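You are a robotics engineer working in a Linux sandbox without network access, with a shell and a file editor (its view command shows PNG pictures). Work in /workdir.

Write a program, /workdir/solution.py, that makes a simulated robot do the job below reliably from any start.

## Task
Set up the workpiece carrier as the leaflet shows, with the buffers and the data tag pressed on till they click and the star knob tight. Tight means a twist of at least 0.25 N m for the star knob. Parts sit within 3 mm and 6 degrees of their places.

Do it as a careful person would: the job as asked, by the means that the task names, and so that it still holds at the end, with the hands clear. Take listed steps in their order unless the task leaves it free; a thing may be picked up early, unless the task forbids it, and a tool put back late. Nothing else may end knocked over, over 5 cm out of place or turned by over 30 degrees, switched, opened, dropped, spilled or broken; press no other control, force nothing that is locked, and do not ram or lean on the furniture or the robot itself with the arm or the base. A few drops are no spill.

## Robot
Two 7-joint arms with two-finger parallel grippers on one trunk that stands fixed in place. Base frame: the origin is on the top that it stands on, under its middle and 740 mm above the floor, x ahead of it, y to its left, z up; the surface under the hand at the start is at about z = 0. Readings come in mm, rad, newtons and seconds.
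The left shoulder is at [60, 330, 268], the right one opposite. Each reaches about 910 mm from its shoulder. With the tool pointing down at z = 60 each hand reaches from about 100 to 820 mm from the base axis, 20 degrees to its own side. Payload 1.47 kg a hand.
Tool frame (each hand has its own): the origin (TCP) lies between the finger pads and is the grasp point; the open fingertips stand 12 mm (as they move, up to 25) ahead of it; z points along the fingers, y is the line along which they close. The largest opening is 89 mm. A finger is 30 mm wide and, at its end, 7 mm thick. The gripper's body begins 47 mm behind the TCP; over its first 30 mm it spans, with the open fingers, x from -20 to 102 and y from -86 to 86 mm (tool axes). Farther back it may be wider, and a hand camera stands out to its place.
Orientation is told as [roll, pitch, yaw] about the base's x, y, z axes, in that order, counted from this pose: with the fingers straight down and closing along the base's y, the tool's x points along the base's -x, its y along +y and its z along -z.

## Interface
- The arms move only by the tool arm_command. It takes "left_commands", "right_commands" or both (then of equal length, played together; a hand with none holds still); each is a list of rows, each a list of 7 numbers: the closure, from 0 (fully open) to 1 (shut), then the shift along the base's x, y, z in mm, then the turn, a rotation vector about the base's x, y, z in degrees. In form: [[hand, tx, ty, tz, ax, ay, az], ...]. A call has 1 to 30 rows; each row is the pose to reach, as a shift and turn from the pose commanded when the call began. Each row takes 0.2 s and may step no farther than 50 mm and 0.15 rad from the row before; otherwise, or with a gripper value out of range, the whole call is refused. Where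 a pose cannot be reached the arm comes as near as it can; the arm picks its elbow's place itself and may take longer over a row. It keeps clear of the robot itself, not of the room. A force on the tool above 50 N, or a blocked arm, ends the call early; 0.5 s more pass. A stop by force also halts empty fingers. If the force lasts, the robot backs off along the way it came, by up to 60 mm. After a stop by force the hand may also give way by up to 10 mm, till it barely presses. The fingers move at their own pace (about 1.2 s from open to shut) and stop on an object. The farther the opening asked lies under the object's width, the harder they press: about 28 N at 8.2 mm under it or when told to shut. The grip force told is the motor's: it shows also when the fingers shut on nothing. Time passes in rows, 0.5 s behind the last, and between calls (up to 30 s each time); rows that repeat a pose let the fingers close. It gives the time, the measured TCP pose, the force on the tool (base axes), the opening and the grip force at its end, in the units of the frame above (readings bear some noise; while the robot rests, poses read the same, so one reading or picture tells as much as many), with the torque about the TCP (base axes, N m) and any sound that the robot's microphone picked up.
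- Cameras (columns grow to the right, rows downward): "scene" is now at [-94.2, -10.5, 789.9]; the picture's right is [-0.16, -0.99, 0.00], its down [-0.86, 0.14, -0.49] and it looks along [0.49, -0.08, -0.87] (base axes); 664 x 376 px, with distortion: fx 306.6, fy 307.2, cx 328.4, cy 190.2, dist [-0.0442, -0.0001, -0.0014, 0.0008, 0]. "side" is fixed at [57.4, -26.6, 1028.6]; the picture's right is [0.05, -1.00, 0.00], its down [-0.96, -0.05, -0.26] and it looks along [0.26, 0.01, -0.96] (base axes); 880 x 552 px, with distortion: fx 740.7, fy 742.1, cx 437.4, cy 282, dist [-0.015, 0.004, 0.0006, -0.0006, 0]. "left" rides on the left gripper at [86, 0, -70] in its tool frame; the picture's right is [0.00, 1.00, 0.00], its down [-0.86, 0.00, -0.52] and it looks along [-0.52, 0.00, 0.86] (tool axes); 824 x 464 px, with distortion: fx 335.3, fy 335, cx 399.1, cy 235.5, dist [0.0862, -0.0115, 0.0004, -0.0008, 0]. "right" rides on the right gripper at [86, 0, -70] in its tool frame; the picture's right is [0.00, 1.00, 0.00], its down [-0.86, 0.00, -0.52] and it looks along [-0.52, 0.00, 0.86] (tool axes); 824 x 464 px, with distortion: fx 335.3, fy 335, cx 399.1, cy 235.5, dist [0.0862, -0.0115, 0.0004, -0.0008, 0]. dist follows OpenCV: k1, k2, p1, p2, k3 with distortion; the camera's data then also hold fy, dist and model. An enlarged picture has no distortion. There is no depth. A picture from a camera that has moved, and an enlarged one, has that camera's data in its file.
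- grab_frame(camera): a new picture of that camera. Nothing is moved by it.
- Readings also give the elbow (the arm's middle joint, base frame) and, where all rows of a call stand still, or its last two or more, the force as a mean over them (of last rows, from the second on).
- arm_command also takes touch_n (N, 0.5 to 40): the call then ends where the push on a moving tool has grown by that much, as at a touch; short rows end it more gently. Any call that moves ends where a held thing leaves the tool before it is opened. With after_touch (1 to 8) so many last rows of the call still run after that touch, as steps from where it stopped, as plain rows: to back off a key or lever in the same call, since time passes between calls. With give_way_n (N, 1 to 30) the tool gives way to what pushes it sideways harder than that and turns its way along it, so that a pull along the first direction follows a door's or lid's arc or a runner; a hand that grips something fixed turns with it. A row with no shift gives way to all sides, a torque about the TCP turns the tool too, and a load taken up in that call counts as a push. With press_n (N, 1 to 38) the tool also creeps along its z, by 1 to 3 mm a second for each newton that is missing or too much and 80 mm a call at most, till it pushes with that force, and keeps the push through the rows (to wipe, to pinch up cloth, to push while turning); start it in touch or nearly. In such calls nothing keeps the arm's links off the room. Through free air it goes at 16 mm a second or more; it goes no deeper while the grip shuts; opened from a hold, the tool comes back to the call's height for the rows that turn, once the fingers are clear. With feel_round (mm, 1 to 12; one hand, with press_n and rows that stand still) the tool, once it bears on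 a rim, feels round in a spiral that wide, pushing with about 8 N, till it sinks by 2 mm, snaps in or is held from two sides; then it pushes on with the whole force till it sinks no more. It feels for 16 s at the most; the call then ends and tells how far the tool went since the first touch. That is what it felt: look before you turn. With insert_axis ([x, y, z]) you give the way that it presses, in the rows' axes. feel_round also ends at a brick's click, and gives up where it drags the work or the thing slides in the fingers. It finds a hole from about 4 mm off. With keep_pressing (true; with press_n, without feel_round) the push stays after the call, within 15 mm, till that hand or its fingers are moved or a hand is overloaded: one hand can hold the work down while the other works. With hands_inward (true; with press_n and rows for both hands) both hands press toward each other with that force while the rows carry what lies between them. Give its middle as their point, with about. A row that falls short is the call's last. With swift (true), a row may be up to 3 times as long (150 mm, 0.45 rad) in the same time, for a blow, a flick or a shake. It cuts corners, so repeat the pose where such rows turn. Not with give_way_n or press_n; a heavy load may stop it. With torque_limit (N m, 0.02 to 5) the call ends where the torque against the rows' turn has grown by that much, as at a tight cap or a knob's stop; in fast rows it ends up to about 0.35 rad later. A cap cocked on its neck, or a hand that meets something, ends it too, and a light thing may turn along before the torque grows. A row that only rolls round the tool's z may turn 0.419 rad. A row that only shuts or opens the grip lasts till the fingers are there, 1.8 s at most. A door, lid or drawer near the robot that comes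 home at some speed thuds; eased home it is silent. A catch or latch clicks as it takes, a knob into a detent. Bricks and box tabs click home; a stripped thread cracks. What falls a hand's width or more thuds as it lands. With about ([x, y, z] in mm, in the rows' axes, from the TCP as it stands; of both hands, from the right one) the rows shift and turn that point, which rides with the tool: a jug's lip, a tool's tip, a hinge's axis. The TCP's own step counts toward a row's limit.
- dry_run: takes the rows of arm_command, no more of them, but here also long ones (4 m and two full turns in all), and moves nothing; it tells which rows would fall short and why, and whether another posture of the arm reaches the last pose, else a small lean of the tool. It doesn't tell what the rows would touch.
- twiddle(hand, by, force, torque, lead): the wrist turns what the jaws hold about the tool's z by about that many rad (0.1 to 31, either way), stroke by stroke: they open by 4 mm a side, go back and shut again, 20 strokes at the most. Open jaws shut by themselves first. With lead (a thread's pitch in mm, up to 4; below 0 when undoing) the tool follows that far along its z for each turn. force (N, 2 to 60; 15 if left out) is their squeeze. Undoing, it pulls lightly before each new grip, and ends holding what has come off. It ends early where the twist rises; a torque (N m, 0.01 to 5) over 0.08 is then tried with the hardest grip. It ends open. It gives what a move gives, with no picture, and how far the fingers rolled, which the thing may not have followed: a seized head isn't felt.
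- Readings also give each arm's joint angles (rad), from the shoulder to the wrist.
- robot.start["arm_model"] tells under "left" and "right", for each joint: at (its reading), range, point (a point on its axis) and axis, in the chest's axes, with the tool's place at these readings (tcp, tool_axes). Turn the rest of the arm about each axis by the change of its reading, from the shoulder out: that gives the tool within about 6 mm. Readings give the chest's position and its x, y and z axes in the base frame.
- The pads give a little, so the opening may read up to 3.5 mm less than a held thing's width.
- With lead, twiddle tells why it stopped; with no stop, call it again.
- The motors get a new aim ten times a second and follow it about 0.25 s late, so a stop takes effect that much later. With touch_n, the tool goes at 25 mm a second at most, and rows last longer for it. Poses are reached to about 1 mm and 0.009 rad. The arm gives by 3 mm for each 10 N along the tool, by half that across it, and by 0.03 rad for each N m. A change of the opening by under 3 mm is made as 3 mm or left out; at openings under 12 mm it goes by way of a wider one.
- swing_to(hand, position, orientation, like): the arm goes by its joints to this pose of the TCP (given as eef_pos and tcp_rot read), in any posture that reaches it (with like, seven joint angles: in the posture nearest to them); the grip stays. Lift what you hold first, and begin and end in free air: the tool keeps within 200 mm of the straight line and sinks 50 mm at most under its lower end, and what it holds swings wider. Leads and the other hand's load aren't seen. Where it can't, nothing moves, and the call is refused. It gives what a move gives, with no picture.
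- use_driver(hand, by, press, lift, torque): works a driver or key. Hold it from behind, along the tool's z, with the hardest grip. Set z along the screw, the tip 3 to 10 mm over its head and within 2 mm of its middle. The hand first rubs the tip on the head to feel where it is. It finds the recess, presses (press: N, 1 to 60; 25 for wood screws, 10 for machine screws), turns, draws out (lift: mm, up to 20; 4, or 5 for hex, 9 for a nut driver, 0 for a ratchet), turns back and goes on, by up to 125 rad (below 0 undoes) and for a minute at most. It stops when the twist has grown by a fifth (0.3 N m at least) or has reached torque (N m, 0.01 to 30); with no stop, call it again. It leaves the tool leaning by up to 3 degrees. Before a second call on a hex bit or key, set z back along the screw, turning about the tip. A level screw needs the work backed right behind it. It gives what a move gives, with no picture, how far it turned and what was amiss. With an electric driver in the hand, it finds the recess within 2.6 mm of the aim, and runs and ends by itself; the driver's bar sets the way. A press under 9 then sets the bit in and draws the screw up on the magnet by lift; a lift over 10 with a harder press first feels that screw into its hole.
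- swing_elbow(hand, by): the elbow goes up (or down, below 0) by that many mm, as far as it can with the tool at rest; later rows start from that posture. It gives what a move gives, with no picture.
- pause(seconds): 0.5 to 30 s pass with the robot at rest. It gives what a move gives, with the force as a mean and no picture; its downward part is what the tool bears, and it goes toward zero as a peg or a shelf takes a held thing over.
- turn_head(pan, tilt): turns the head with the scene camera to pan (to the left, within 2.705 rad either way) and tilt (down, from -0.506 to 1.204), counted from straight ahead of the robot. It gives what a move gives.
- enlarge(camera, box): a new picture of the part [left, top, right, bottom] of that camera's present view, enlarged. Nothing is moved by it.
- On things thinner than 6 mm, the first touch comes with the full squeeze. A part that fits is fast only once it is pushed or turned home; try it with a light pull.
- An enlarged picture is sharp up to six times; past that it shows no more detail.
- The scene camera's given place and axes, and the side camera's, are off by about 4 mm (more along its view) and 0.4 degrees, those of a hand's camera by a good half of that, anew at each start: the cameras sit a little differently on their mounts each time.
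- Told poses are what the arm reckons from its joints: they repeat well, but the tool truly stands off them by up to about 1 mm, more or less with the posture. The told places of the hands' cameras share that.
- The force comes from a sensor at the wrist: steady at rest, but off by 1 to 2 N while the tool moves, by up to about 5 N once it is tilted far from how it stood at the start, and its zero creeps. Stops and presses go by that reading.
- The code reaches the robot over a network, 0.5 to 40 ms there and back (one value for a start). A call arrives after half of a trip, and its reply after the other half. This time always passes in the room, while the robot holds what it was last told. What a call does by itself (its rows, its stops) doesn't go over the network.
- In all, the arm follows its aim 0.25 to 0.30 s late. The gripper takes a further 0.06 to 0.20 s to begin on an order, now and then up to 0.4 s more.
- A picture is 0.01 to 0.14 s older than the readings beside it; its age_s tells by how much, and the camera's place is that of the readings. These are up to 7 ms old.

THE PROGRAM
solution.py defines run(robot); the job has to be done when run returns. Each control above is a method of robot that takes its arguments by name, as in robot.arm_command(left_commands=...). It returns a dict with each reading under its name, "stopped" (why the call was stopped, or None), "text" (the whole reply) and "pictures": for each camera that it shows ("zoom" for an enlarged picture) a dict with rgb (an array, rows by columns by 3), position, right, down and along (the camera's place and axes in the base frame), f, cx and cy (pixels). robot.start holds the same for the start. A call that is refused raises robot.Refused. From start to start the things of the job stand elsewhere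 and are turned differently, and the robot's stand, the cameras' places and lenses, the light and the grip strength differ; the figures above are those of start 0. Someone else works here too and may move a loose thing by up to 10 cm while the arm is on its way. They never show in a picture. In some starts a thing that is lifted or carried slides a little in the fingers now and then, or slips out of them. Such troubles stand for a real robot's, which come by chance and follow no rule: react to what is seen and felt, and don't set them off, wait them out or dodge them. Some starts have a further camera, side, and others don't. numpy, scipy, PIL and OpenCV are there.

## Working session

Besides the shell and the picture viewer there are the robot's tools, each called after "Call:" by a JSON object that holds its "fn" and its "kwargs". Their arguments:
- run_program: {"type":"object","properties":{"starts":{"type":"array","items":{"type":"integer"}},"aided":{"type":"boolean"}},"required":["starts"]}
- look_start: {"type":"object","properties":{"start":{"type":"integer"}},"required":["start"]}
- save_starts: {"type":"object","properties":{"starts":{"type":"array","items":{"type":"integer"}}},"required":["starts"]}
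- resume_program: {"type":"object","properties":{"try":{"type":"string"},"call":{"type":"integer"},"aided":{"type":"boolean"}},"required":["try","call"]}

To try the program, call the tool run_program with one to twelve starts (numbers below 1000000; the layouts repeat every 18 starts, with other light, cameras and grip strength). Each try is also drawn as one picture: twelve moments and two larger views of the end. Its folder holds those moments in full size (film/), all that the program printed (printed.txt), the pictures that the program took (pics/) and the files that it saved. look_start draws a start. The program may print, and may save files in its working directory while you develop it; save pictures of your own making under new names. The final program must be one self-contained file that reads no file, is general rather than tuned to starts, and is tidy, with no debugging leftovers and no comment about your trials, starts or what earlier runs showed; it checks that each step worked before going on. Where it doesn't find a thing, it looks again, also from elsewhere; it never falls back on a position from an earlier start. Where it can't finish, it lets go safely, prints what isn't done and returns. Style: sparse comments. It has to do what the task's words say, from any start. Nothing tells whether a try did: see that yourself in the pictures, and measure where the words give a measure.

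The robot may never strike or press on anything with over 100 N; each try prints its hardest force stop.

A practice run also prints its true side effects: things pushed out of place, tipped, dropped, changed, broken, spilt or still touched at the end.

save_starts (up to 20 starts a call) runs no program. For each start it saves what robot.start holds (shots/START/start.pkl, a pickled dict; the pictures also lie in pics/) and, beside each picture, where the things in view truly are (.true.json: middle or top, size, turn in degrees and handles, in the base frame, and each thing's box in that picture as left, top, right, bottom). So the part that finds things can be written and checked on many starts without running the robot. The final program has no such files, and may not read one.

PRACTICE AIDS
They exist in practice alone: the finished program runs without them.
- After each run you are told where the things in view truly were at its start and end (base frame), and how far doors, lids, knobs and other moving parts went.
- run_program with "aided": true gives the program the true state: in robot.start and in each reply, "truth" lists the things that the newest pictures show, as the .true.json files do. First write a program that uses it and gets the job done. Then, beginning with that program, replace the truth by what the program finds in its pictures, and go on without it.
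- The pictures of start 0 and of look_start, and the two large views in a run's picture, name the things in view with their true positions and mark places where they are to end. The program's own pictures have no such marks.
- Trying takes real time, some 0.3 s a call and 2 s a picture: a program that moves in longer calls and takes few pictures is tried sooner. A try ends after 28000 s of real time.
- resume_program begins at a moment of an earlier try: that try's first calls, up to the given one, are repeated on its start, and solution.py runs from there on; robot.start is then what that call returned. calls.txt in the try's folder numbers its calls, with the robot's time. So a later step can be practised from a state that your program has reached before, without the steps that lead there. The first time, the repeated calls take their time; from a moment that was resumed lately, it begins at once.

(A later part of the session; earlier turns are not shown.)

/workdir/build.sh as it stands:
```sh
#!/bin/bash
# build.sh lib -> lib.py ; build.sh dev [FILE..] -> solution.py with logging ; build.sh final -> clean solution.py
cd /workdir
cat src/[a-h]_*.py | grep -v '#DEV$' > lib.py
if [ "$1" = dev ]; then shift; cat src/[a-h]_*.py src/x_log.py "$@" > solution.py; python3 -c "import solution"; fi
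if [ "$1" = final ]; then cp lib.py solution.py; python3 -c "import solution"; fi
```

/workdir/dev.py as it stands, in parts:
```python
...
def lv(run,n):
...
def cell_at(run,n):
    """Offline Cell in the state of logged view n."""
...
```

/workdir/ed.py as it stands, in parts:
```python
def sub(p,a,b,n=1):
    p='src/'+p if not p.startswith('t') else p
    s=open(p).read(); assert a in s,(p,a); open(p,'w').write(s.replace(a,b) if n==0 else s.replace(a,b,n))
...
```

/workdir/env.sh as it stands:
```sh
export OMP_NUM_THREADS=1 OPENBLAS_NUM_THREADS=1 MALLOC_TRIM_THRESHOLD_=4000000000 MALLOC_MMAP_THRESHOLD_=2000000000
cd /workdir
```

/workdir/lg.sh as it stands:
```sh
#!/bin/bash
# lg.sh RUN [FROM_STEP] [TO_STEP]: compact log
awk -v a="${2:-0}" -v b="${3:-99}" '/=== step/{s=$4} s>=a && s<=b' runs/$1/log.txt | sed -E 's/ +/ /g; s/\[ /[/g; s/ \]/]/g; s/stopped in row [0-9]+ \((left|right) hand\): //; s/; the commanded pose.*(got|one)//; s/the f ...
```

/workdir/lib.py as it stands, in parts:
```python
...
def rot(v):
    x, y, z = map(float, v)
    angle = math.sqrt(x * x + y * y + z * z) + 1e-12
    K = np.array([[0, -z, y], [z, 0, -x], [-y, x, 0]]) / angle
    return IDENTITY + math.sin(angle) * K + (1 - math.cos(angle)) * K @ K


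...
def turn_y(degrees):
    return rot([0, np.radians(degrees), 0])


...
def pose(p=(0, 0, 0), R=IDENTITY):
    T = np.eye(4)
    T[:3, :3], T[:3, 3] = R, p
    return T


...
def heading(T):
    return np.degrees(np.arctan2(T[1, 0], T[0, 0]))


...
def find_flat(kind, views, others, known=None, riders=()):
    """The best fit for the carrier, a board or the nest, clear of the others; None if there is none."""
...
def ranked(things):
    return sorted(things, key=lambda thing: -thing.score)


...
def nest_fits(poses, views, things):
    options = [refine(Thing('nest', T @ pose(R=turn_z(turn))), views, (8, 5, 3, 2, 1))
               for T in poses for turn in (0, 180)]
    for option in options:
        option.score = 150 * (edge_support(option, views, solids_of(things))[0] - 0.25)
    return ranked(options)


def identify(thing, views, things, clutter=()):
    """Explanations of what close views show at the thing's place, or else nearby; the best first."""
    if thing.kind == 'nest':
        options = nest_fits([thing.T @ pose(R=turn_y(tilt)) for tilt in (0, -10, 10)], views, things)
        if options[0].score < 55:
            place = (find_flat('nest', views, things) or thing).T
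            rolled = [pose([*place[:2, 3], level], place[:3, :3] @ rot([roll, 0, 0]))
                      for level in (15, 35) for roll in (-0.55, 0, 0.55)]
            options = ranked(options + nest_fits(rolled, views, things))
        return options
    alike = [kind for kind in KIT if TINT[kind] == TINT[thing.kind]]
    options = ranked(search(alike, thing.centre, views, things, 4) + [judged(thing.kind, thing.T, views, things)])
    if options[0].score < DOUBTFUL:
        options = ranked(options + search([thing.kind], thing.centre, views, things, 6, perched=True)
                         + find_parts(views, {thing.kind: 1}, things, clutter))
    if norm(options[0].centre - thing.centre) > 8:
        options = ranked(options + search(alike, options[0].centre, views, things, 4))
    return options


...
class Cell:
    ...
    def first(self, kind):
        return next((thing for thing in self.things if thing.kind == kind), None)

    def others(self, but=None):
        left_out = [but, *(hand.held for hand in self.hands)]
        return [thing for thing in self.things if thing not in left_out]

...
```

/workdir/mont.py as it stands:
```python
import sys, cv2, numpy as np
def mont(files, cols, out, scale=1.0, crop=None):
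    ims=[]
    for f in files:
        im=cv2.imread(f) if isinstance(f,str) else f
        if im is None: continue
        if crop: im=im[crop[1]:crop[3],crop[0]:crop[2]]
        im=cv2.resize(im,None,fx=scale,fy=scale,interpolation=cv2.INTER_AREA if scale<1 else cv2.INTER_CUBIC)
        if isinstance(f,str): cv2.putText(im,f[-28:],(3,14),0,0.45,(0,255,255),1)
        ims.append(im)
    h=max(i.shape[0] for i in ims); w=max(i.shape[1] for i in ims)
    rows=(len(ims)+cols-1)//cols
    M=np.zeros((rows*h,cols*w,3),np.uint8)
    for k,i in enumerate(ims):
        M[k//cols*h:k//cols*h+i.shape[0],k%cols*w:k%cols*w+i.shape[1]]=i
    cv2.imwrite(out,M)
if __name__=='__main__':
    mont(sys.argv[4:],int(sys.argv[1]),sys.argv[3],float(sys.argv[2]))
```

View /workdir/v/m.png

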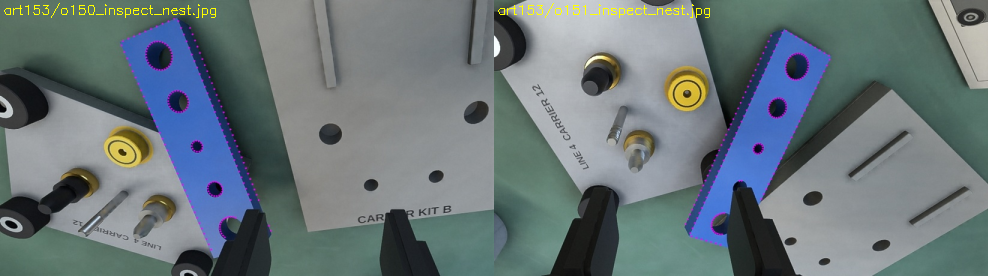

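```bash
cd /workdir; cat t36.py; cat dev.py; ls runs/042_start153 | grep -E "^(v1[0-5]|state)" | tr '\n' ' '; W=200 ./lg.sh 042_start145 | tail -30
```

```text
from dev import *
for run,n in (('036_start146',72),('036_start161',74),('036_start161',80),('036_start146',78),('036_start156',75)):
    c=cell_at(run,n)
    views=[lv(run,n-1),lv(run,n)]; t=c.first('nest'); others=c.others(but=t); t0=time.time()
    f=find_flat('nest',views,others); print('flat',f and (f.centre,f.score,heading(f.T)),round(time.time()-t0,1))
    o=identify(t,views,others)
    print(run,n,t.centre,[(round(b.score),round(b.tilt)) for b in o[:5]],o[0].centre,heading(o[0].T),round(time.time()-t0,1))
import json,glob,sys,os,pickle,time
from lib import *
import lib
from mont import mont
np.set_printoptions(precision=2,suppress=True,linewidth=200)
NAMES={'carrier plate':'carrier','buffer board':'board A','pin board':'board B','nest plate':'nest','leaflet':'leaflet','corner buffer':'buffer','data tag':'tag','brass bush':'bush','thin locating pin':'thin pin','thick locating pin':'thick pin','thick washer':'washer','star knob':'knob'}
DIRS=sorted(glob.glob('runs/00[678]_*'))
class H:
    def __init__(s,n): s.name=n; s.mount=np.eye(4); s.side=1 if n=='left' else -1; s.balance=np.ones(3)
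def load(d):
    D=json.load(open(d+'/data.json')); hands={n:H(n) for n in ('left','right')}; views=[]
    for e in D['log']:
        p=dict(e['cam']); p['rgb']=cv2.imread(d+'/d%02d.png'%e['n'])[...,::-1]
        v=View(p,hands[e['hand']],np.array(e['T']),e['gap']); v.tag=e['tag']; v.n=e['n']; views.append(v)
    truth=[]
    for t in D['truth']:
        k=NAMES[t['name']]
        if any(x.kind==k and norm(x.c-t['centre'])<4 for x in truth): continue
        T=pose(np.array(t['centre'])-UP*t['size'][2]/2,turn_z(t['yaw']))
        if k not in PROFILES and k!='nest': T[2,3]=0
        if k=='leaflet': T=T@pose([0,-96.5,0])
        th=Thing(k,T); th.t=t; th.c=np.array(t['centre']); truth.append(th)
    return hands,views,truth
def draw(view,things,up=1,crop=None,solids=()):
    im=cv2.resize(view.rgb.astype(np.uint8)[...,::-1],None,fx=up,fy=up,interpolation=cv2.INTER_CUBIC)
    for t in things:
        pts=outline(t.kind,apply(inverse(t.T),view.eye),1.5)[0]
        pts=apply(t.T,pts); pts=pts[view.sees(pts,solids)]
        for u in (view.project(pts)+0.5)*up-0.5: cv2.circle(im,tuple(np.round(u*16).astype(int)),12,(255,0,255),-1,cv2.LINE_AA,4)
    if crop is not None:
        X,r=crop; u=view.project(X)*up; h=int(r*view.scale(X)*up)
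        im=cv2.getRectSubPix(im,(2*h,2*h),tuple(map(float,u)))
    return im
def loadcal(d):
    hands,views,truth=load(d); c=pickle.load(open(d+'/cal.pkl','rb'))
    for n,h in hands.items(): h.mount=c['mount'][n]
    for v in views: v.slack=c['slack'].get(v.n,np.eye(4))
    for t in truth:
        if t.kind in c['plates']: t.T=c['plates'][t.kind]
    return hands,views,truth
def full(d):
    hands,views,truth=loadcal(d); P=pickle.load(open(d+'/parts.pkl','rb'))
    for i,T in P.items(): truth[i].T=T
    for h in hands.values(): h.mat=np.mean([mat_colour(v) for v in views[:4] if v.hand is h],0)
    flats=[t for t in truth if t.kind not in PROFILES]; parts=[t for t in truth if t.kind in PROFILES]
    return hands,views,flats,parts
def lv(run,n):
    s=pickle.load(open('runs/%s/v%03d.pkl'%(run,n),'rb')); h=H(s['hand']); hs=s['hands'][s['hand']=='right']; h.mount=hs['mount']; h.mat=hs['mat']
    p=dict(position=s['told'][:3,3],right=s['told'][:3,0],down=s['told'][:3,1],along=s['told'][:3,2],f=s['f'],cx=s['middle'][0],cy=s['middle'][1],rgb=cv2.imdecode(s['png'],1))
    v=View(p,h,s['T'],s['gap']); v.n=n; v.things=[]
    for k,T,sc,seat in s['things']:
        t=Thing(k,T,sc); t.seat=seat; v.things.append(t)
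    v.held=None if hs['held'] is None else v.things[hs['held']]; v.grip=hs['grip']; v.s=s
    v.first=lambda kind:next(t for t in v.things if t.kind==kind)
    return v
class Dry:
    class Refused(Exception): pass
    def dry_run(s,**k): return {'text':'ok'}
    def swing_elbow(s,**k): raise s.Refused('dry')
def cell_at(run,n):
    """Offline Cell in the state of logged view n."""
    s=pickle.load(open('runs/%s/v%03d.pkl'%(run,n),'rb')); z=pickle.load(open(sorted(glob.glob('runs/%s/state*.pkl'%run))[-1],'rb'))
    r=Dry(); r.start=z['start']; c=Cell(r); c.reply=s['reply']; c.clutter=s['clutter']; c.bare=z['bare']
    for k,T,sc,seat in s['things']:
        t=Thing(k,T,sc); t.seat=seat; c.things.append(t)
    for h,d in zip(c.hands,s['hands']):
        h.mount,h.mat,h.opening,h.grip=d['mount'],d['mat'],d['opening'],d['grip']; h.held=None if d['held'] is None else c.things[d['held']]
    return c
def put(hand,T,gap=None):
    r=hand.cell.reply=dict(hand.cell.reply); r[hand.name+'_eef_pos']=T[:3,3]; r[hand.name+'_tcp_rot']=Rotation.from_matrix(T[:3,:3]@DOWN).as_euler('xyz')
    q=hand.chain.solve(T)
    if q is not None: r[hand.name+'_joint angles']=q
    if gap is not None: r[hand.name+'_finger_gap']=gap; hand.opening=gap
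state00.pkl state01.pkl state02.pkl state03.pkl state04.pkl state05.pkl state06.pkl state07.pkl state08.pkl state09.pkl state10.pkl state11.pkl v100.pkl v101.pkl v102.pkl v103.pkl v104.pkl v105.pkl v106.pkl v107.pkl v108.pkl v109.pkl v110.pkl v111.pkl v112.pkl v113.pkl v114.pkl v115.pkl v116.pkl v117.pkl v118.pkl v119.pkl v120.pkl v121.pkl v122.pkl v123.pkl v124.pkl v125.pkl v126.pkl v127.pkl v128.pkl v129.pkl v130.pkl v131.pkl v132.pkl v133.pkl v134.pkl v135.pkl v136.pkl v137.pkl v138.pkl v139.pkl v140.pkl v141.pkl v142.pkl v143.pkl v144.pkl v145.pkl v146.pkl v147.pkl v148.pkl v149.pkl v150.pkl v151.pkl v152.pkl v153.pkl v154.pkl v155.pkl v156.pkl v157.pkl v158.pkl v159.pkl  902.2 things leaflet 473,-85,132 t0 s0; nest 399,-363,39 t0 s95; carrier 328,-95,9 t0 s85; board B 335,-361,12 t0 s87; board A 322,168,5 t0 s63; knob 441,210,12 t1 s118; thick pin 272,-388,33 t1 s73;
 902.2 TROUBLE no bush is in sight
 933.1 elbow left [-136. 334. 492.] [-74. 442. 509.] [-109. 393. 505.]
 946.0 elbow left [-104. 353. 515.] [-65. 257. 528.] [-89. 307. 524.]
 949.5 elbow right [-138. -331. 490.] [-74. -441. 510.] [-106. -400. 505.]
 962.4 elbow right [-107. -362. 513.] [-65. -257. 528.] [-89. -304. 525.]
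 962.4 things leaflet 473,-85,132 t0 s0; nest 400,-363,37 t0 s94; carrier 328,-94,9 t0 s84; board B 335,-361,12 t0 s89; board A 322,169,5 t0 s65; knob 441,211,14 t5 s85; thick pin 272,-389,27 t175 s45
 962.4 TROUBLE no bush is in sight
1015.7 things leaflet 473,-85,132 t0 s0; nest 400,-362,38 t0 s94; carrier 328,-95,9 t0 s84; board B 335,-360,12 t0 s87; board A 322,169,5 t0 s64; knob 440,211,13 t0 s87; thick pin 272,-388,33 t1 s68; 
1015.7 TROUBLE no bush is in sight
1072.9 things leaflet 473,-85,132 t0 s0; nest 400,-363,39 t0 s95; carrier 328,-95,9 t0 s84; board B 335,-361,12 t0 s87; board A 322,169,5 t0 s63; knob 440,210,13 t1 s113; thick pin 272,-388,33 t1 s73;
1072.9 TROUBLE no bush is in sight
1101.4 elbow left [-138. 332. 490.] [-74. 442. 509.] [-104. 404. 505.]
1114.3 elbow left [-105. 366. 513.] [-65. 257. 528.] [-93. 321. 523.]
1118.4 elbow right [-136. -331. 492.] [-74. -440. 510.] [-109. -390. 505.]
1131.2 elbow right [-102. -351. 517.] [-65. -257. 528.] [-92. -316. 523.]
1131.2 things leaflet 473,-85,132 t0 s0; nest 400,-363,37 t0 s94; carrier 328,-95,9 t0 s84; board B 335,-361,12 t0 s89; board A 322,169,5 t0 s65; knob 441,211,14 t4 s86; thick pin 272,-389,27 t175 s46
1131.2 TROUBLE no bush is in sight
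1188.1 things leaflet 473,-85,132 t0 s0; nest 400,-363,38 t0 s94; carrier 328,-95,9 t0 s84; board B 335,-360,12 t0 s87; board A 322,168,5 t0 s65; knob 440,210,13 t0 s86; thick pin 272,-388,33 t1 s68; 
1188.1 TROUBLE no bush is in sight
1244.6 things leaflet 473,-85,132 t0 s0; nest 399,-363,38 t0 s95; carrier 328,-95,9 t0 s85; board B 335,-361,12 t0 s87; board A 322,168,5 t0 s64; knob 440,210,13 t2 s105; thick pin 272,-388,33 t1 s74;
1244.6 TROUBLE no bush is in sight
1276.1 elbow left [-134. 341. 493.] [-74. 442. 509.] [-105. 400. 506.]
1289.1 elbow left [-105. 364. 513.] [-65. 258. 528.] [-91. 316. 524.]
1293.2 elbow right [-135. -341. 493.] [-74. -440. 510.] [-98. -412. 507.]
1306.9 elbow right [-108. -373. 510.] [-65. -257. 528.] [-93. -317. 523.]
1306.9 things leaflet 473,-85,132 t0 s0; nest 400,-363,36 t0 s94; carrier 328,-95,9 t0 s84; board B 335,-361,12 t0 s89; board A 322,169,5 t0 s64; knob 441,211,14 t6 s90; thick pin 272,-389,30 t1 s40; 
1306.9 TROUBLE no bush is in sight
1356.9 things leaflet 473,-85,132 t0 s0; nest 400,-362,38 t0 s94; carrier 328,-95,9 t0 s84; board B 335,-360,12 t0 s86; board A 322,169,5 t0 s66; knob 441,211,13 t1 s86; thick pin 272,-388,33 t1 s67; 
1356.9 TROUBLE no bush is in sight
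```

```bash
cd /workdir; . ./env.sh; ./build.sh lib; cat src/d_vision.py | sed -n 150,361p
```

```text
            'plain': np.maximum(plain, glare), 'black': black, 'white': grey * ramp(light, 0, 0.3),
            'covered': 1 - plain + grey}


def edge_layers(rgb, count=8):
    """The strength of the edges in a picture, a layer for each direction."""
    shades = np.log(rgb + 30)
    shades = 1.4 * shades - 0.82 * shades.mean(2, keepdims=True)
    gx, gy = (cv2.Sobel(shades, cv2.CV_32F, *order) / 4 for order in ((1, 0), (0, 1)))
    a, b = (gx * gx - gy * gy).sum(2), 2 * (gx * gy).sum(2)
    size, direction = np.sqrt(np.hypot(a, b)), np.arctan2(b, a) / 2
    pixels, across = np.indices(size.shape)[::-1].transpose(1, 2, 0), np.dstack([np.cos(direction), np.sin(direction)])
    ridge = size >= np.maximum(sample(size, pixels + across), sample(size, pixels - across))
    strength = ridge * size ** 2 / (size ** 2 + 0.09 ** 2)
    return np.float32([strength * ramp(np.cos(2 * (direction - k * np.pi / count)), 0.5, 0.85) for k in range(count)])


class View:
    """An enlarged picture of a hand's camera."""

    def __init__(self, picture, hand, T, gap):
        self.hand, self.tool, self.fingers = hand, T, finger_solids(T, gap)
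        axes = np.array([picture['right'], picture['down'], picture['along']]).T
        self.told = pose(picture['position'], Rotation.from_matrix(axes).as_matrix())
        self.f, self.middle = picture['f'], np.array([picture['cx'], picture['cy']])
        self.rgb = picture['rgb']
        self.size = np.array(self.rgb.shape[1::-1])
        self.slack = np.eye(4)
        self.blurred = {}

    def smooth(self, sigma):
        if sigma not in self.blurred:
            self.blurred[sigma] = cv2.GaussianBlur(self.rgb.astype(np.float32), (0, 0), sigma)
        return self.blurred[sigma]

    def edges(self):
        return edge_layers(self.smooth(0.8)).max(0)

    def tints(self):
        return tints(self.smooth(1.6), self.hand.mat)

    @property
    def T(self):
        return self.told @ self.hand.mount @ self.slack

    @property
    def eye(self):
        return self.T[:3, 3]

    def project(self, points):
        local = apply(inverse(self.T), points)
        return local[..., :2] / np.maximum(local[..., 2:], 1) * self.f + self.middle

    def ground(self, pixels):
        """Where the rays through the pixels meet the table."""
        rays = np.c_[(pixels - self.middle) / self.f, np.ones(len(pixels))] @ self.T[:3, :3].T
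        return self.eye + rays * self.eye[2] / np.maximum(-rays[:, 2:], 0.05)

    def scale(self, point):
        """Pixels for each mm."""
        return self.f / max(apply(inverse(self.T), point)[2], 1)

    def sees(self, points, solids=()):
        pixels = self.project(points)
        seen = ((pixels > 3) & (pixels < self.size - 4)).all(1)
        if seen.any():
            inside = points[seen]
            seen[seen] = ~hidden(inside, self.eye, self.fingers, 0.7) & ~hidden(inside, self.eye, solids, -0.5)
        return seen


def spacing(view, thing):
    return max(1.5, round(5 / view.scale(thing.centre)) / 2)


def measure(view, thing, reach, solids=()):
    """Looks for the picture's edges within reach (mm) of the thing's outline.

    Gives the outline's points, the directions in which a move of them shows, how far off the
    edges lie along these, the points' weights and the edges' strengths.
    """
    eye = apply(inverse(thing.T), view.eye)
    scale = view.scale(thing.centre)
    points, tangents, weights = outline(thing.kind, eye, spacing(view, thing))
    points, tangents = apply(thing.T, points * [1, thing.squeeze, 1]), tangents @ thing.T[:3, :3].T
    seen = view.sees(points, solids) & (norm(np.cross(tangents, unit(points - view.eye))) > 0.25)
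    points, tangents, weights = points[seen], tangents[seen], weights[seen]
    if len(points) < 6:
        return None
    pixels = view.project(points)
    along = unit(view.project(points + 0.1 * tangents) - pixels)
    across = along[:, ::-1] * [1, -1]
    normals = unit(np.cross(tangents, points - view.eye))
    gain = ((view.project(points + 0.1 * normals) - pixels) * across).sum(1) / 0.1
    pitch = 2.0 ** np.clip(np.round(np.log2(reach * scale / 7)), 0, 2)
    half = max(2, int(np.ceil(reach * scale / pitch)))
    offsets = np.arange(-half - 2, half + 3) * pitch
    grid = pixels[:, None] + across[:, None] * offsets[:, None]
    image = view.smooth(0.8 * pitch)
    colours = sum(sample(image, grid + along[:, None] * k * pitch) for k in (-1.5, 0, 1.5)) / 3
    change = (colours[:, 2:] - colours[:, :-2]) / (colours.mean((1, 2)) + 30)[:, None, None]
    grey = change.mean(2, keepdims=True)
    slope = np.sqrt(grey[..., 0] ** 2 + 2 * ((change - grey) ** 2).sum(2))
    before, at, after = slope[:, :-2], slope[:, 1:-1], slope[:, 2:]
    strength = np.where((at >= before) & (at > after), at ** 2 / (at ** 2 + 0.06 ** 2), 0)
    crest = np.clip(0.5 * (before - after) / np.minimum(before - 2 * at + after, -1e-6), -0.5, 0.5)
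    place = offsets[2:-2] + pitch * crest
    nearness = np.exp(-0.5 * (place / (0.8 * half * pitch)) ** 2)
    best = np.argmax((strength + 0.3 * np.minimum(at, 1) * (strength > 0)) * nearness, 1)
    rows = np.arange(len(points))
    return points, normals, place[rows, best] / gain, weights, strength[rows, best]


def twist_rows(points, normals, T):
    """How a small shift and turn in the axes of T moves the points along their normals."""
    local, direction = apply(inverse(T), points), normals @ T[:3, :3]
    return np.c_[direction, np.cross(local, direction)]


def twisted(T, twist):
    return T @ pose(twist[:3], rot(twist[3:]))


def solve_robustly(A, offsets, weights, tolerance, stiffness, pull=0):
    x = np.zeros(A.shape[1])
    for width in (3, 2, 1.5, 1, 1):
        w = weights / (1 + ((offsets - A @ x) / (width * tolerance)) ** 2) ** 2
        x = np.linalg.solve(A.T @ (A * w[:, None]) + np.diag(stiffness), A.T @ (w * offsets) + stiffness * pull)
    return x


FREE = (10, 10, 10, 0.3, 0.3, 0.3)
FLAT = (10, 10, 1e-4, 1e-6, 1e-6, 0.3)
UPRIGHT = (10, 10, 10, 1e-6, 1e-6, 0.3)
CAMERA_PLAY = (0.3, 0.3, 0.3, 1e-6, 1e-6, 1e-6)


def refine(thing, views, reaches, freedom=FREE, solids=(), riders=()):
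    """Fits the thing's pose to the edges, its own and those of the riders that have their seats on it.

    freedom tells how far it may be off, along and about its own axes.
    """
    middle = pose(UP * height(thing.kind) / 2 * (thing.kind in PROFILES))
    stiffness, moved = 1 / np.array(freedom) ** 2, np.zeros(6)
    for reach in reaches:
        rows, group = [], [thing] + [Thing(rider.kind, thing.T @ rider.seat) for rider in riders]
        for view, member in itertools.product(views, group):
            found = measure(view, member, reach, [*solids, *solids_of(other for other in group if other is not member)])
            if found:
                points, normals, offsets, weights, strengths = found
                tolerance = max(0.3 * reach, 0.6 / view.scale(thing.centre))
                rows.append(np.c_[twist_rows(points, normals, thing.T @ middle) / tolerance,
                                  offsets / tolerance, weights * strengths * (1 if member is thing else 0.4)])
        if not rows:
            break
        rows = np.vstack(rows)
        twist = solve_robustly(rows[:, :6], rows[:, 6], rows[:, 7], 1, stiffness, -moved)
        thing.T = twisted(thing.T @ middle, twist) @ inverse(middle)
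        moved += twist
    return thing


def edge_support(thing, views, solids=()):
    """The share of the outline that the pictures bear out, and the outline's visible length."""
    hits = total = 0.0
    for view in views:
        tolerance = max(0.5, 0.9 / view.scale(thing.centre))
        found = measure(view, thing, 2 * tolerance, solids)
        if found:
            offsets, weights, strengths = found[2:]
            weights = weights * spacing(view, thing)
            hits += (weights * strengths * np.exp(-0.5 * (offsets / tolerance) ** 2)).sum()
            total += weights.sum()
    return hits / (total + 10), total


def own_support(thing, view, reaches, freedom, solids):
    """The edge support of a copy that is fitted to this one view."""
    return edge_support(refine(Thing(thing.kind, thing.T), [view], reaches, freedom, solids), [view], solids)


def calibrate(views, plates, reaches):
    """Fits the flat things and the mounts of the cameras together; each view may be a little off."""
    hands = list({view.hand: 0 for view in views})
    spread = np.concatenate([FLAT] * len(plates) + [(2, 2, 2, 0.005, 0.005, 0.005)] * len(hands)
                            + [(0.4, 0.4, 0.4, 0.001, 0.001, 0.001)] * len(views))
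    for reach in reaches:
        blocks = []
        for (i, plate), (k, view) in itertools.product(enumerate(plates), enumerate(views)):
            found = measure(view, plate, reach)
            if found:
                points, normals, offsets, weights, strengths = found
                block = np.zeros((len(points), len(spread) // 6, 6))
                block[:, i] = twist_rows(points, normals, plate.T)
                block[:, k - len(views)] = -twist_rows(points, normals, view.T)
                block[:, len(plates) + hands.index(view.hand)] = block[:, k - len(views)]
                tolerance = max(0.3 * reach, 0.6 / view.scale(plate.centre))
                blocks.append(np.c_[block.reshape(len(points), -1) / tolerance,
                                    offsets / tolerance, 0.2 * weights * strengths])
        rows = np.vstack(blocks)
        so_far = [np.r_[T[:3, 3], rotvec(T[:3, :3])] for T in [h.mount for h in hands] + [v.slack for v in views]]
        twists = iter(solve_robustly(rows[:, :-2], rows[:, -2], rows[:, -1], 1, 1 / spread ** 2,
                                     -np.r_[np.zeros(6 * len(plates)), np.ravel(so_far)]).reshape(-1, 6))
        for plate in plates:
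            plate.T = twisted(plate.T, next(twists))
        for hand in hands:
            hand.mount = twisted(hand.mount, next(twists))
        for view in views:
            view.slack = twisted(view.slack, next(twists))
```

```bash
cd /workdir; cat src/b_things.py; cat src/f_planning.py
```

```text
# ---------------------------------------------------------------- the kit

# Outlines of the round things as (radius, height), from the foot up.
PROFILES = {
    'buffer': [(18.5, 0), (19, 0.5), (19, 19.5), (18.5, 20)],
    'tag': [(14.4, 0), (14.9, 0.5), (14.9, 12.3), (14.2, 13)],
    'bush': [(7.6, 0), (8.85, 1.7), (8.85, 14), (13.3, 14), (13.8, 14.5), (13.8, 22.5), (13.3, 23)],
    'thin pin': [(4.7, 0), (5.85, 1.6), (5.85, 18), (10.9, 18), (10.9, 30), (5.9, 30), (5.9, 47), (3.1, 53.5)],
    'thick pin': [(4.7, 0), (5.85, 1.6), (5.85, 18), (10.9, 18), (10.9, 30), (7.85, 30), (7.85, 47), (5, 53.5)],
    'washer': [(15.3, 0), (15.7, 0.4), (15.7, 7.6), (15.3, 8)],
    'knob': [(9.2, 0), (9.2, 16), (20, 16), (20, 25), (17.3, 27), (5, 28)],
    'corner stud': [(5, 0), (5, 12), (3.45, 15)],
    'tag peg': [(3, 0), (3, 6), (1.4, 9)],
    'screw': [(3.85, 0), (3.85, 55), (2.8, 57)],
    'peg': [(3.65, 0), (3.65, 5), (3, 6)],
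}
PROFILES['plain knob'] = PROFILES['knob']
# Radii of the circles that show on the under side and on the top.
FACE_CIRCLES = {
    'buffer': ([6.9], [5.2, 9.5]), 'tag': ([4.7], [3.2, 10, 11.4]), 'bush': ([6.1], [6.1]),
    'washer': ([4.3], [4.3]), 'knob': ([5.2], []),
}
STAR_LOBE = 0.085
RESTING_TILTS = {'buffer': (0, 90, 180), 'tag': (0, 90, 180), 'bush': (0, 69, 90, 180), 'thin pin': (0, 90),
                 'thick pin': (0, 90), 'washer': (0, 180), 'knob': (0, 58, 90, 180)}
SHANK = {'bush': 14, 'thin pin': 18, 'thick pin': 18}
KIT = {'buffer': 4, 'tag': 1, 'bush': 2, 'thin pin': 1, 'thick pin': 1, 'nest': 1, 'washer': 1, 'knob': 1}
PLATE_TOP = 20.0
STUDS = [(84, 64), (-84, 64), (-84, -64), (84, -64)]
TAG_PEG = (0, -57)
BUSH_HOLES = [(-36, 0), (36, 0)]

# Flat things: size, circles on the top as (x, y, radius), and what stands on the top.
PLATES = {
    'carrier': ((200, 160, PLATE_TOP), [(*at, 9.15) for at in BUSH_HOLES] + [(*TAG_PEG, 15.4), (*TAG_PEG, 18.5)],
                [('corner stud', at) for at in STUDS] + [('tag peg', TAG_PEG), ('screw', (0, 0))]),
    'board A': ((190, 220, 12), [],
                [('peg', (x, y)) for x in (-45, 45) for y in (0, 65)] + [('peg', (x, -60)) for x in (-60, 0, 60)]),
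    'board B': ((200, 220, 24), [(-60, -5, 9.5), (60, -5, 9.5), (-30, -62, 6.5), (30, -62, 6.5)], []),
    'nest': ((180, 48, 16), [(-71, 0, 10), (-36, 0, 6.0), (0, 0, 4.3), (36, 0, 7.9), (71, 0, 10)], []),
}
LABELS = {'carrier': box((0, 56, PLATE_TOP), (100, 6, 0)), 'board A': box((0, -101, 12), (84, 6, 0)),
          'board B': box((0, -101, 24), (84, 6, 0))}
LEAFLET = pose((0, 48, 132.5), rot([np.radians(-20), 0, 0])), np.array([210, 1, 141.0]), False


def profile_solids(kind, x=0, y=0, z=0):
    profile = PROFILES[kind]
    return [cylinder(x, y, max(r0, r1) * (1 + STAR_LOBE * (kind == 'knob' and r1 > 12)), z + z0, z + z1)
            for (r0, z0), (r1, z1) in zip(profile, profile[1:]) if z1 > z0]


@functools.lru_cache(None)
def own_solids(kind):
    if kind == 'leaflet':
        return [LEAFLET, (pose((0, 192, 0), turn_z(180)) @ LEAFLET[0], *LEAFLET[1:])]
    if kind in PROFILES:
        return profile_solids(kind)
    size, _, posts = PLATES[kind]
    solids = [box((0, 0, size[2] / 2), size)]
    solids += [cylinder(*at, PROFILES[post][0][0], 0, size[2] + height(post)) for post, at in posts]
    if kind == 'board B':
        solids += [box((x, 65, 15), (8, 64, 30)) for x in (-50, 50)]
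    return solids


def height(kind):
    if kind == 'leaflet':
        return 265
    return PROFILES[kind][-1][1] if kind in PROFILES else PLATES[kind][0][2]


ROBOT_SOLIDS = [cylinder(0, 0, 62, 0, 130), cylinder(-20, 0, 40, 0, 800)] + [
    cylinder(60, y, *shape) for y in (-330, 330) for shape in ((64, 0, 12), (50, 0, 190), (75, 190, 330))]
# The robot lets no hand come closer to the arms' columns than this.
KEEP_OFF = [cylinder(60, y, radius, low, 330) for y in (-330, 330) for radius, low in ((72, 0), (77, 40))]


class Thing:
    def __init__(self, kind, T, score=0.0):
        self.kind, self.T, self.score = kind, T, score
        self.seat = None
        self.squeeze = 1.0

    @property
    def axis(self):
        return self.T[:3, 2]

    @property
    def centre(self):
        return apply(self.T, [0, 0, height(self.kind) / 2])

    @property
    def tilt(self):
        return angle_between(self.axis, UP)

    def solids(self):
        return [(self.T @ T, half, is_round) for T, half, is_round in own_solids(self.kind)]


def solids_of(things):
    return [solid for thing in things for solid in thing.solids()]


def ground_level(points, things):
    """The height of the plate or table under the points."""
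    level = np.zeros(points.shape[:-1])
    for thing in things:
        if thing.kind in PLATES:
            length, width, top = PLATES[thing.kind][0]
            over = (np.abs(apply(inverse(thing.T), points)[..., :2]) < [length / 2, width / 2]).all(-1)
            level = np.maximum(level, over * (thing.T[2, 3] + top))
    return level

# ---------------------------------------------------------------- grasps

# Where the fingers may take a part: from and to which height, and its width there.
BANDS = {
    'buffer': [(0.5, 19.5, 38)], 'tag': [(0.5, 12.3, 29.8)], 'washer': [(0.4, 7.6, 31.4)], 'nest': [(0, 16, 48)],
    'bush': [(14.5, 22.5, 27.6), (1.7, 14, 17.7)], 'knob': [(16, 25, 38.5), (0, 16, 18.4)],
    'thin pin': [(18, 30, 21.8), (30, 47, 11.8), (1.6, 18, 11.7)],
    'thick pin': [(18, 30, 21.8), (30, 47, 15.7), (1.6, 18, 11.7)],
}
# Up to which tilt a part that is let go falls on its foot, and between which tilts on its side.
TOPPLES = {'buffer': (30, 78, 102), 'tag': (35, 82, 98), 'washer': (50, 0, 0), 'nest': (25, 0, 0),
           'bush': (10, 55, 108), 'knob': (10, 45, 108), 'thin pin': (-1, 75, 105), 'thick pin': (-1, 75, 105)}
APPROACH = 55.0
NUDGES = (36, 26)


class Grip(NamedTuple):
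    T: np.ndarray
    lean: int
    width: float
    cost: float


class Plan(NamedTuple):
    cost: float
    hand: Hand
    grip: Grip
    opening: float
    pick: np.ndarray
    place: np.ndarray
    station: np.ndarray


@functools.lru_cache(None)
def grips(kind):
    """The ways to hold a part, as poses of the tool in the part's frame."""
    result = []
    for low, high, width in BANDS[kind]:
        tip = fingertip(width)
        wider = [solid for solid in own_solids(kind) if kind in PROFILES and solid[1][0] > width / 2 + 3]
        fingers = np.vstack([points for points, _ in gripper_pieces(round(width))[:3]])
        choices = (((0, 180), range(-30, 40, 10), (0,)) if kind == 'nest'
                   else ((0,), range(-170, 190, 10), (0, -5, 5, -9, 9, -12, 12)))
        for yaw, lean, offset, depth in itertools.product(*choices, (0, 1.4, 2.5, 4, 6, 8, 12)):
            if abs(offset) > 10 and not 20 <= -lean * np.sign(offset) <= 40:
                continue
            T = pose(UP * (low + high) / 2 - tool(yaw, lean) @ [offset, 0, tip - depth], tool(yaw, lean))
            x, _, z = apply(inverse(T), np.arange(low + 0.25, high, 0.5)[:, None] * UP).T
            contact = 0.5 * ramp(np.minimum(15 - np.abs(x), tip - z), 0, 3.5).sum()
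            if contact > 2.7 and all(distance(apply(T, fingers), solid).min() > 1.5 for solid in wider):
                cost = 5 / min(contact, 10) + 0.05 * abs(offset) + 0.5 * (abs(offset) > 10) + 0.02 * abs(depth - 6)
                result.append(Grip(T, lean, width, cost))
    if kind == 'nest':
        # Edge to edge and off the middle, for a plate that lies beside the pins.
        for yaw, roll, depth in itertools.product((0, 180), (-0.32, 0.32), (4, 7)):
            R = rot([roll, 0, 0]) @ tool(yaw)
            result.append(Grip(pose(UP * 8 - R @ [0, 0, fingertip(50.6) - depth], R), 90, 50.6, 2 + 4 / depth))
        result += [grip._replace(T=pose([along, 0, 0]) @ grip.T, cost=grip.cost + 3 + abs(along) / 20)
                   for grip in result for along in (-80, -65, -45, -25, 25, 45, 65, 80)]
    else:
        # End to end, which only serves to fetch a lying part out of a tight spot.
        for yaw, offset, depth in itertools.product((90, -90), (0, -6, 6, -11, 11), (4, 7)):
            R = turn_y(90) @ tool(yaw)
            T = pose(UP * height(kind) / 2 - R @ [offset, 0, fingertip(height(kind)) - depth], R)
            result.append(Grip(T, 90, height(kind), 4 + 0.1 * abs(offset) + 4 / depth))
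    return result


@functools.lru_cache(None)
def spins(step):
    return np.array([pose(R=turn_z(turn)) for turn in range(0, 360, step)])


@functools.lru_cache(None)
def gripper_corners(gap):
    tips, *_, body, camera, _ = (points for points, _ in gripper_pieces(round(gap)))
    groups = [tips[tips[:, 1] > 0], tips[tips[:, 1] < 0], body, camera]
    return np.vstack([box_surface(group.min(0), group.max(0), 100) for group in groups])


def corners_clear(poses, gap, room):
    """A quick first test for many poses of the tool."""
    points = gripper_corners(gap) @ poses[:, :3, :3].transpose(0, 2, 1) + poses[:, None, :3, 3]
    return np.minimum(room.around(points[:, :16], 1), room.around(points[:, 16:], 1)) > 0.9


def tightness(T, gaps, room):
    """A cost for how close the gripper at T comes to things; it may come closer from above than from the side."""
    if any(room.clearance(T, gap, 1) < 0.9 for gap in gaps):
        return np.inf
    return 0.25 * (4.5 - min(room.clearance(shifted(T, UP * 4), gap, 4.5) for gap in gaps)) ** 2


def seating(hand, kind, grip, seat, room):
    """The cost and the tool's pose of the best way to put the part in its seat with this grip."""
    best = np.inf, None
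    if not -40 <= grip.lean <= 60 or kind == 'knob' and (grip.width < 30 or grip.lean or abs(grip.T[0, 3]) > 1):
        return best
    poses = seat @ spins(360 if kind == 'nest' else 15) @ grip.T
    options = [(hand.effort(T), T) for T in poses[corners_clear(poses, grip.width + 6, room)]]
    for effort, T in sorted(options, key=rating):
        if effort < best[0]:
            best = min(best, (effort + tightness(T, (grip.width, grip.width + 6), room), T), key=rating)
    return best[0] + (abs(grip.lean) / 25) ** 1.5, best[1]


def station(hand, bare, room):
    """A free place on the mat, with a bearing in which the tool can lean far to both sides there."""
    raised = Room([(shifted(T, UP * 20), half, is_round) for T, half, is_round in room.solids])
    free, places = ndimage.distance_transform_edt(np.pad(bare, 1))[1:-1:6, 1:-1:6] * CELL, AREA[::6, ::6]
    headroom = np.min([distance(places + UP * 180, solid) for solid in ROBOT_SOLIDS + hand.cell.backdrop()], 0)
    costs = norm(places - [340, 300 * hand.side, 0]) / 250 + ramp(headroom, 220, 80) * 3 - np.minimum(free, 80) / 30

    def roomy(place, yaw, lean):
        T = pose(place + UP * 38, tool(yaw, lean))
        return all(raised.clearance(backed(T, by), 50, 7) > 6 for by in (90, 45, 0))

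    options = []
    for cost, place in sorted(zip(costs[free > 35], places[free > 35]), key=rating)[:150]:
        if len(options) > 8 and cost > sorted(option[0] for option in options)[8]:
            break
        for yaw in range(0, 360, 30):
            if roomy(place, yaw, 60) and roomy(place, yaw, -28):
                poses = [pose(place + UP * 38, tool(yaw, lean)) for lean in (60, -28)]
                cramped = sum(not roomy(place, yaw + turn, 60) for turn in (-20, 20))
                used = sum(norm(place - T[:3, 3]) < 80 and turn_z(yaw)[:, 0] @ T[:3, 0] > 0.7
                           for T in hand.cell.stations[:-1])
                strain = sum(hand.strain(shifted(T, -UP * 15)) for T in poses)
                options.append((cost + 0.5 * cramped + 2 * used + strain, pose(place, turn_z(yaw)), poses))
    for cost, place, poses in sorted(options, key=rating)[:20]:
        if np.isfinite(cost) and hand.route(shifted(poses[0], UP * 30), poses):
            return place
    return None


def stages_left(kind, tilt):
    """How many more times a part that is let go at this tilt has to be handled; None if it might fall either way."""
    upright, low, high = TOPPLES[kind]
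    return 1 if tilt <= upright else 2 if low <= tilt <= high else 3 if tilt > 165 else None


def setting_down(hand, thing, grip, place, room):
    """The cost and the tool's pose of the best way to set the part down with this grip, nearer to upright."""
    options = [(np.inf, None)]
    for lean in range(-25, 61, 5) if place is not None else ():
        R = tool(0, lean) @ grip.T[:3, :3].T
        tilt = angle_between(R[:, 2], UP)
        stages = stages_left(thing.kind, tilt)
        if stages is None:
            continue
        idle = len(hand.cell.stations) * (1 < stages >= (stages_left(thing.kind, thing.tilt) or 3))
        if stages == 2 and ('pin' in thing.kind or abs(R[1, 2]) > 0.5):
            R = turn_z(-np.degrees(np.arctan2(R[1, 2], R[0, 2]))) @ R
        T = place @ pose(UP * resting_heights(thing.kind, R, [0])[0], R) @ pose(-UP * height(thing.kind) / 2) @ grip.T
        drop = max(1.2 - apply(T, gripper_corners(grip.width))[:16, 2].min(), 0)
        askew = min(abs(tilt - resting) for resting in RESTING_TILTS.get(thing.kind, (0,)))
        if drop < 6:
            cost = 6 * stages + 10 * idle + drop / 2 + askew / 12 + ((lean - 10) / 35) ** 2
            options.append((cost, shifted(T, UP * drop)))
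    best = options[0]
    for cost, T in sorted(options[1:], key=rating):
        if cost < best[0]:
            cost += tightness(T, (grip.width, grip.width + 10), room) + hand.effort(T)
            best = min(best, (cost, T), key=rating)
    return best


def picks(thing, grip, room):
    """Poses of the tool that take the thing with this grip, from above and with the corners clear, and their costs."""
    step = 360 if thing.kind == 'nest' else 60 if thing.kind == 'knob' and grip.width > 30 else 15
    poses = thing.T @ spins(step) @ grip.T
    poses = poses[(poses[:, 2, 2] < -0.45) & (poses[:, 2, 0] > -0.6)]
    costs = (np.degrees(np.arccos(np.clip(-poses[:, 2, 2], -1, 1))) / 45) ** 2 + 2 * poses[:, 2, 1] ** 2
    if thing.tilt > 45:
        # A lying part rolls aside, so one finger may come down close along it.
        poses = np.vstack([poses @ pose([0, shift, 0]) for shift in (0, -3, 3)])
        costs = np.r_[costs, costs + 3, costs + 3]
    clear = corners_clear(poses, grip.width + 5, room) if len(poses) else []
    return poses[clear], costs[clear]


def picking(grip, T, room):
    """The cost of the pick and the opening to come with."""
    tight, opening = min((tightness(T, (grip.width, grip.width + extra), room) + 2.5 - extra / 4, grip.width + extra)
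                         for extra in (10, 5))
    if np.isinf(tight) or any(room.clearance(backed(T, by), opening, 3) < 2 for by in (12, 25, 40, APPROACH)):
        return np.inf, opening
    return tight, opening


def plans(cell, thing, seat):
    """Ways to take the thing to its seat, or to a better pose on the table; the best first."""
    room = cell.room(but=thing)
    stations = functools.lru_cache(None)(lambda hand: station(hand, cell.bare_mat(but=thing), room))

    def by_grip(hand, grip, poses, awkward):
        """Yields ever closer lower bounds of the cost, and a plan once its cost is known."""
        cost = grip.cost + np.clip(-hand.side * thing.centre[1] / 40, 0, 2.5)
        for T in (plan.pick for plan in cell.tried if plan.hand is hand):
            awkward = awkward + 0.6 + 1.5 * (np.abs(poses - T)[:, :3] < [0.3, 0.3, 0.3, 15]).all((1, 2))
        yield cost + awkward.min() + min(abs(grip.lean) / 25, 3.3) ** 1.5 + 2, None
        awkward = awkward + [hand.effort(T) for T in poses]
        yield cost + awkward.min() + min(abs(grip.lean) / 25, 3.3) ** 1.5 + 1, None
        (onward, place), via = seating(hand, thing.kind, grip, seat, room), None
        if onward > 7:
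            yield cost + awkward.min() + 7, None
            staging = setting_down(hand, thing, grip, stations(hand), room)
            if staging[0] < onward:
                (onward, place), via = staging, stations(hand)
        found = []
        for k in np.argsort(awkward):
            bound = cost + onward + awkward[k]
            while found and found[0][0] <= bound:
                yield heapq.heappop(found)[::2]
            yield bound, None
            tight, opening = picking(grip, poses[k], room)
            heapq.heappush(found, (bound + tight, k, Plan(bound + tight, hand, grip, opening, poses[k], place, via)))
        yield from (entry[::2] for entry in sorted(found))

    def by_hand(hand):
        count = 0
        for cost, plan in heapq.merge(*(by_grip(hand, *option) for option in options if len(option[1])), key=rating):
            if np.isinf(cost) or count == 30:
                return
            count += plan is not None
            yield cost, plan

    options = [(grip, *picks(thing, grip, room)) for grip in grips(thing.kind)]
    return (plan for _, plan in heapq.merge(*map(by_hand, cell.hands), key=rating) if plan)


def touching(thing, R, spot, toward, gap):
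    """The pose in which the shut fingers, going toward the spot, have come within that gap of the thing."""
    fingers = np.vstack([piece for piece, _ in gripper_pieces(0)[:2]]) @ R.T
    toe = fingers[fingers[:, 2] < fingers[:, 2].min() + 2].mean(0)
    places = spot - toe - np.arange(60, 0, -1.0)[:, None] * toward
    return pose(places[np.argmax(Room(thing.solids()).around(fingers + places[:, None], 4) < gap)], R)


def part_shoves(thing, room):
    """Pushes that take a part out of a tight spot: their cost, where the fingers aim and how far they go."""
    points = apply(thing.T, part_cloud(thing.kind)) + UP * 3
    least = min(room.around(points), 0)

    def space(travel):
        return sum(room.around(thing.centre[None] + travel + UP * z, z) / z for z in (30, 130))

    for bearing, length in itertools.product(range(0, 360, 10), (50, 100)):
        way, across = turn_z(bearing).T[:2]
        rear = (points[points @ way < (points @ way).min() + 3].mean(0) - thing.centre) * [1, 1, 0]
        if (angle_between(-rear, way) <= 20 and space(way * length) > min(space(0) + 0.1, 1.9)
                and all(room.around(points + way * by) >= least for by in range(10, length + 30, 10))):
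            for aside in np.array([0, -0.25, 0.25, -0.42, 0.42]) * min(np.ptp(points @ across), 30):
                spot = thing.centre * [1, 1, 0] + UP * 5 + aside * across
                if room.around(spot[None] + rear - 8 * way + UP * 10) > 5:
                    yield abs(aside) / 2 - 8 * space(way * length), spot, way * length


def board_shoves(board, thing, others):
    """Pushes that slide a board a little away from a part that lies against its side."""
    half, local = np.array(PLATES[board.kind][0]) / 2, apply(inverse(board.T), thing.centre)
    side = np.argmax(np.abs(local[:2]) - half[:2])
    way, along = -np.sign(local[side]) * board.T[:3, side], board.T[:3, 1 - side]
    footprint = apply(board.T, box_surface(-half * [1, 1, 0] + UP * 5, half * [1, 1, 0] + UP * 5, 10))
    for length, offset in itertools.product(NUDGES, range(-60, 61, 15)):
        if 0 < abs(local[side]) - half[side] < 25 and Room(others).around(footprint + way * (length + 4)) > 0:
            spot = board.T[:3, 3] - way * half[side] + along * offset + UP * 5
            yield abs(offset) / 20 - length / 5, spot, way * length


def shoves(cell, thing):
    """Ways to make room round a part with shut fingers, by pushing it or else a board; the best first."""
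    leanings = [(0, 0), *itertools.product(range(0, 360, 30), (20, 35, 50))]
    boards = [board for board in cell.things if 'board' in board.kind and board.kind not in cell.nudged]
    for pushed in [thing, *boards]:
        room, options = cell.room(but=pushed), []
        pushes = part_shoves(thing, room) if pushed is thing else board_shoves(pushed, thing, cell.solids(but=pushed))
        for cost, spot, travel in pushes:
            way = unit(travel)
            for (yaw, lean), spin in itertools.product(leanings, range(0, 360, 90)):
                R = tool(np.degrees(np.arctan2(way[1], way[0])) + yaw, lean) @ turn_z(spin)
                askew = np.abs(way @ R[:, :2]).min() + abs(np.cross(UP, way) @ R[:, 2])
                options.append((cost + lean / 30 + 2 * askew, R, spot, travel))
        for _, R, spot, travel in sorted(options, key=rating)[:8000]:
            T = touching(pushed, R, spot, unit(travel), 3.5)
            poses = [backed(T, by) for by in (0, 20, APPROACH)] + [shifted(T, travel * k / 5) for k in range(1, 6)]
            if all(room.clearance(each, 0, 2) > 1 for each in poses):
                hands = sorted(cell.hands, key=lambda hand: hand.effort(T))
                yield from ((hand, pushed, T, travel) for hand in hands if hand.strain(T) < 3)
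```

```bash
cd /workdir; . ./env.sh; cat > t43.py <<'E'
from dev import *
def ident(thing,views,things):
    options = nest_fits([thing.T @ pose(R=turn_y(tilt)) for tilt in (0, -10, 10)], views, things)
    if options[0].score < 55:
        place = (find_flat('nest', views, things) or thing).T
        leans = [(roll, 0, 0) for roll in (-0.55, 0, 0.55)] + [(0, pitch, 0) for pitch in (-0.35, -0.17, 0.17, 0.35)]
        rolled = [pose([*place[:2, 3], level], place[:3, :3] @ rot(lean)) for level in (15, 25, 35) for lean in leans]
        options = ranked(options + nest_fits(rolled, views, things))
    return options
for run,n in [('042_start153',k) for k in (109,115,121,127,133,139,145,151)]:
    c=cell_at(run,n)
    views=[lv(run,n-1),lv(run,n)]; t=c.first('nest'); others=c.others(but=t); t0=time.time()
    f=find_flat('nest',views,others); print('flat',f and (f.centre,round(f.score,2),round(heading(f.T))),round(time.time()-t0,1))
    o=ident(t,views,others)
    print(run,n,t.centre,[(round(b.score),round(b.tilt)) for b in o[:5]],o[0].centre,round(heading(o[0].T)),o[0].axis,round(time.time()-t0,1))
E
timeout 500 python3 t43.py
```

```text
flat None 2.6
042_start153 109 [ 300.85 -100.12   32.  ] [(-12, 14), (-13, 18), (-13, 12), (-13, 11), (-13, 38)] [ 298.93 -100.13   31.09] 27 [ 0.24 -0.07  0.97] 6.6
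flat (array([ 322.09, -131.52,   16.58]), np.float64(0.26), -160) 2.5
042_start153 115 [ 321.9  -132.97   14.57] [(95, 21), (95, 21), (95, 21), (95, 21), (70, 21)] [ 324.39 -130.37   40.8 ] 21 [0.35 0.06 0.93] 6.4
flat None 2.5
042_start153 121 [ 321.49 -132.77   13.98] [(97, 21), (97, 21), (97, 21), (97, 21), (72, 21)] [ 324.56 -130.39   40.82] 21 [0.35 0.06 0.93] 6.5
flat None 2.5
042_start153 127 [ 321.14 -126.32   15.71] [(98, 21), (98, 21), (98, 21), (98, 21), (73, 21)] [ 324.45 -130.32   41.  ] 21 [0.35 0.06 0.93] 6.5
flat (array([ 321.77, -131.66,   16.77]), np.float64(0.25), -160) 2.3
042_start153 133 [ 322.41 -134.32   14.92] [(97, 21), (97, 21), (97, 21), (97, 21), (72, 21)] [ 324.3  -130.46   40.89] 21 [0.35 0.06 0.93] 6.2
flat (array([ 322.25, -131.68,   16.68]), np.float64(0.25), -160) 2.5
042_start153 139 [ 321.46 -132.86   14.4 ] [(97, 21), (97, 21), (97, 21), (97, 21), (72, 21)] [ 324.71 -130.46   40.96] 21 [0.35 0.06 0.93] 6.4
flat (array([ 322.04, -131.7 ,   16.6 ]), np.float64(0.25), -160) 2.5
042_start153 145 [ 320.91 -126.26   14.6 ] [(96, 21), (96, 21), (96, 21), (96, 21), (72, 21)] [ 324.38 -130.27   40.78] 21 [0.35 0.06 0.93] 6.5
flat None 2.5
042_start153 151 [ 323.81 -131.15   28.75] [(95, 21), (95, 21), (95, 21), (95, 21), (75, 21)] [ 324.34 -130.33   40.52] 21 [0.35 0.06 0.94] 6.5
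```

```bash
cd /workdir; . ./env.sh; cat ed.py; python3 - <<'E'
from ed import *
sub(E,"""            rolled = [pose([*place[:2, 3], level], place[:3, :3] @ rot([roll, 0, 0]))
                      for level in (15, 35) for roll in (-0.55, 0, 0.55)]
            options = ranked(options + nest_fits(rolled, views, things))
""","""            leans = [(roll, 0, 0) for roll in (-0.55, 0, 0.55)] + [(0, k * 0.17, 0) for k in (-2, -1, 1, 2)]
            poses = [pose([*place[:2, 3], z], place[:3, :3] @ rot(lean)) for z in (15, 25, 35) for lean in leans]
            options = ranked(options + nest_fits(poses, views, things))
""")
E
./build.sh lib; ls runs/042_start145 | grep -E "^v" | tail -14 | tr '\n' ' '; ls runs/042_start145/film; ls runs/042_start145/pics | tail -3; grep -n "DROP" runs/042_start145/log.txt
```

```text
def sub(p,a,b,n=1):
    p='src/'+p if not p.startswith('t') else p
    s=open(p).read(); assert a in s,(p,a); open(p,'w').write(s.replace(a,b) if n==0 else s.replace(a,b,n))
def between(p,a,b,new):
    p='src/'+p; s=open(p).read(); i=s.index(a); j=s.index(b,i) if b else len(s); open(p,'w').write(s[:i]+new+s[j:])
A,B,C,D,E,F,G,H='a_geometry.py b_things.py c_motion.py d_vision.py e_finding.py f_planning.py g_cell.py h_job.py'.split()
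v109.pkl v110.pkl v111.pkl v112.pkl v113.pkl v114.pkl v115.pkl v116.pkl v117.pkl v118.pkl v119.pkl v120.pkl v121.pkl v122.pkl 00_0s.png
01_40s.png
02_77s.png
03_146s.png
04_240s.png
05_298s.png
06_434s.png
07_562s.png
08_781s.png
09_1098s.png
10_1220s.png
11_1357s.png
695_zoom.png
699_zoom.json
699_zoom.png
8: 124.9 DROP buffer [400.6  93.7 105. ] [409.27 -25.87  81.37]
48: 299.7 DROP buffer [310.38   3.56 105.  ] [ 247.43 -161.83   81.37]
76: 434.5 DROP buffer [ 381.78 -101.58  105.  ] [ 415.51 -153.54   81.37]
128: 670.4 DROP bush [ 232.27 -469.15  105.  ] [ 441.17 -554.76   58.58]
```

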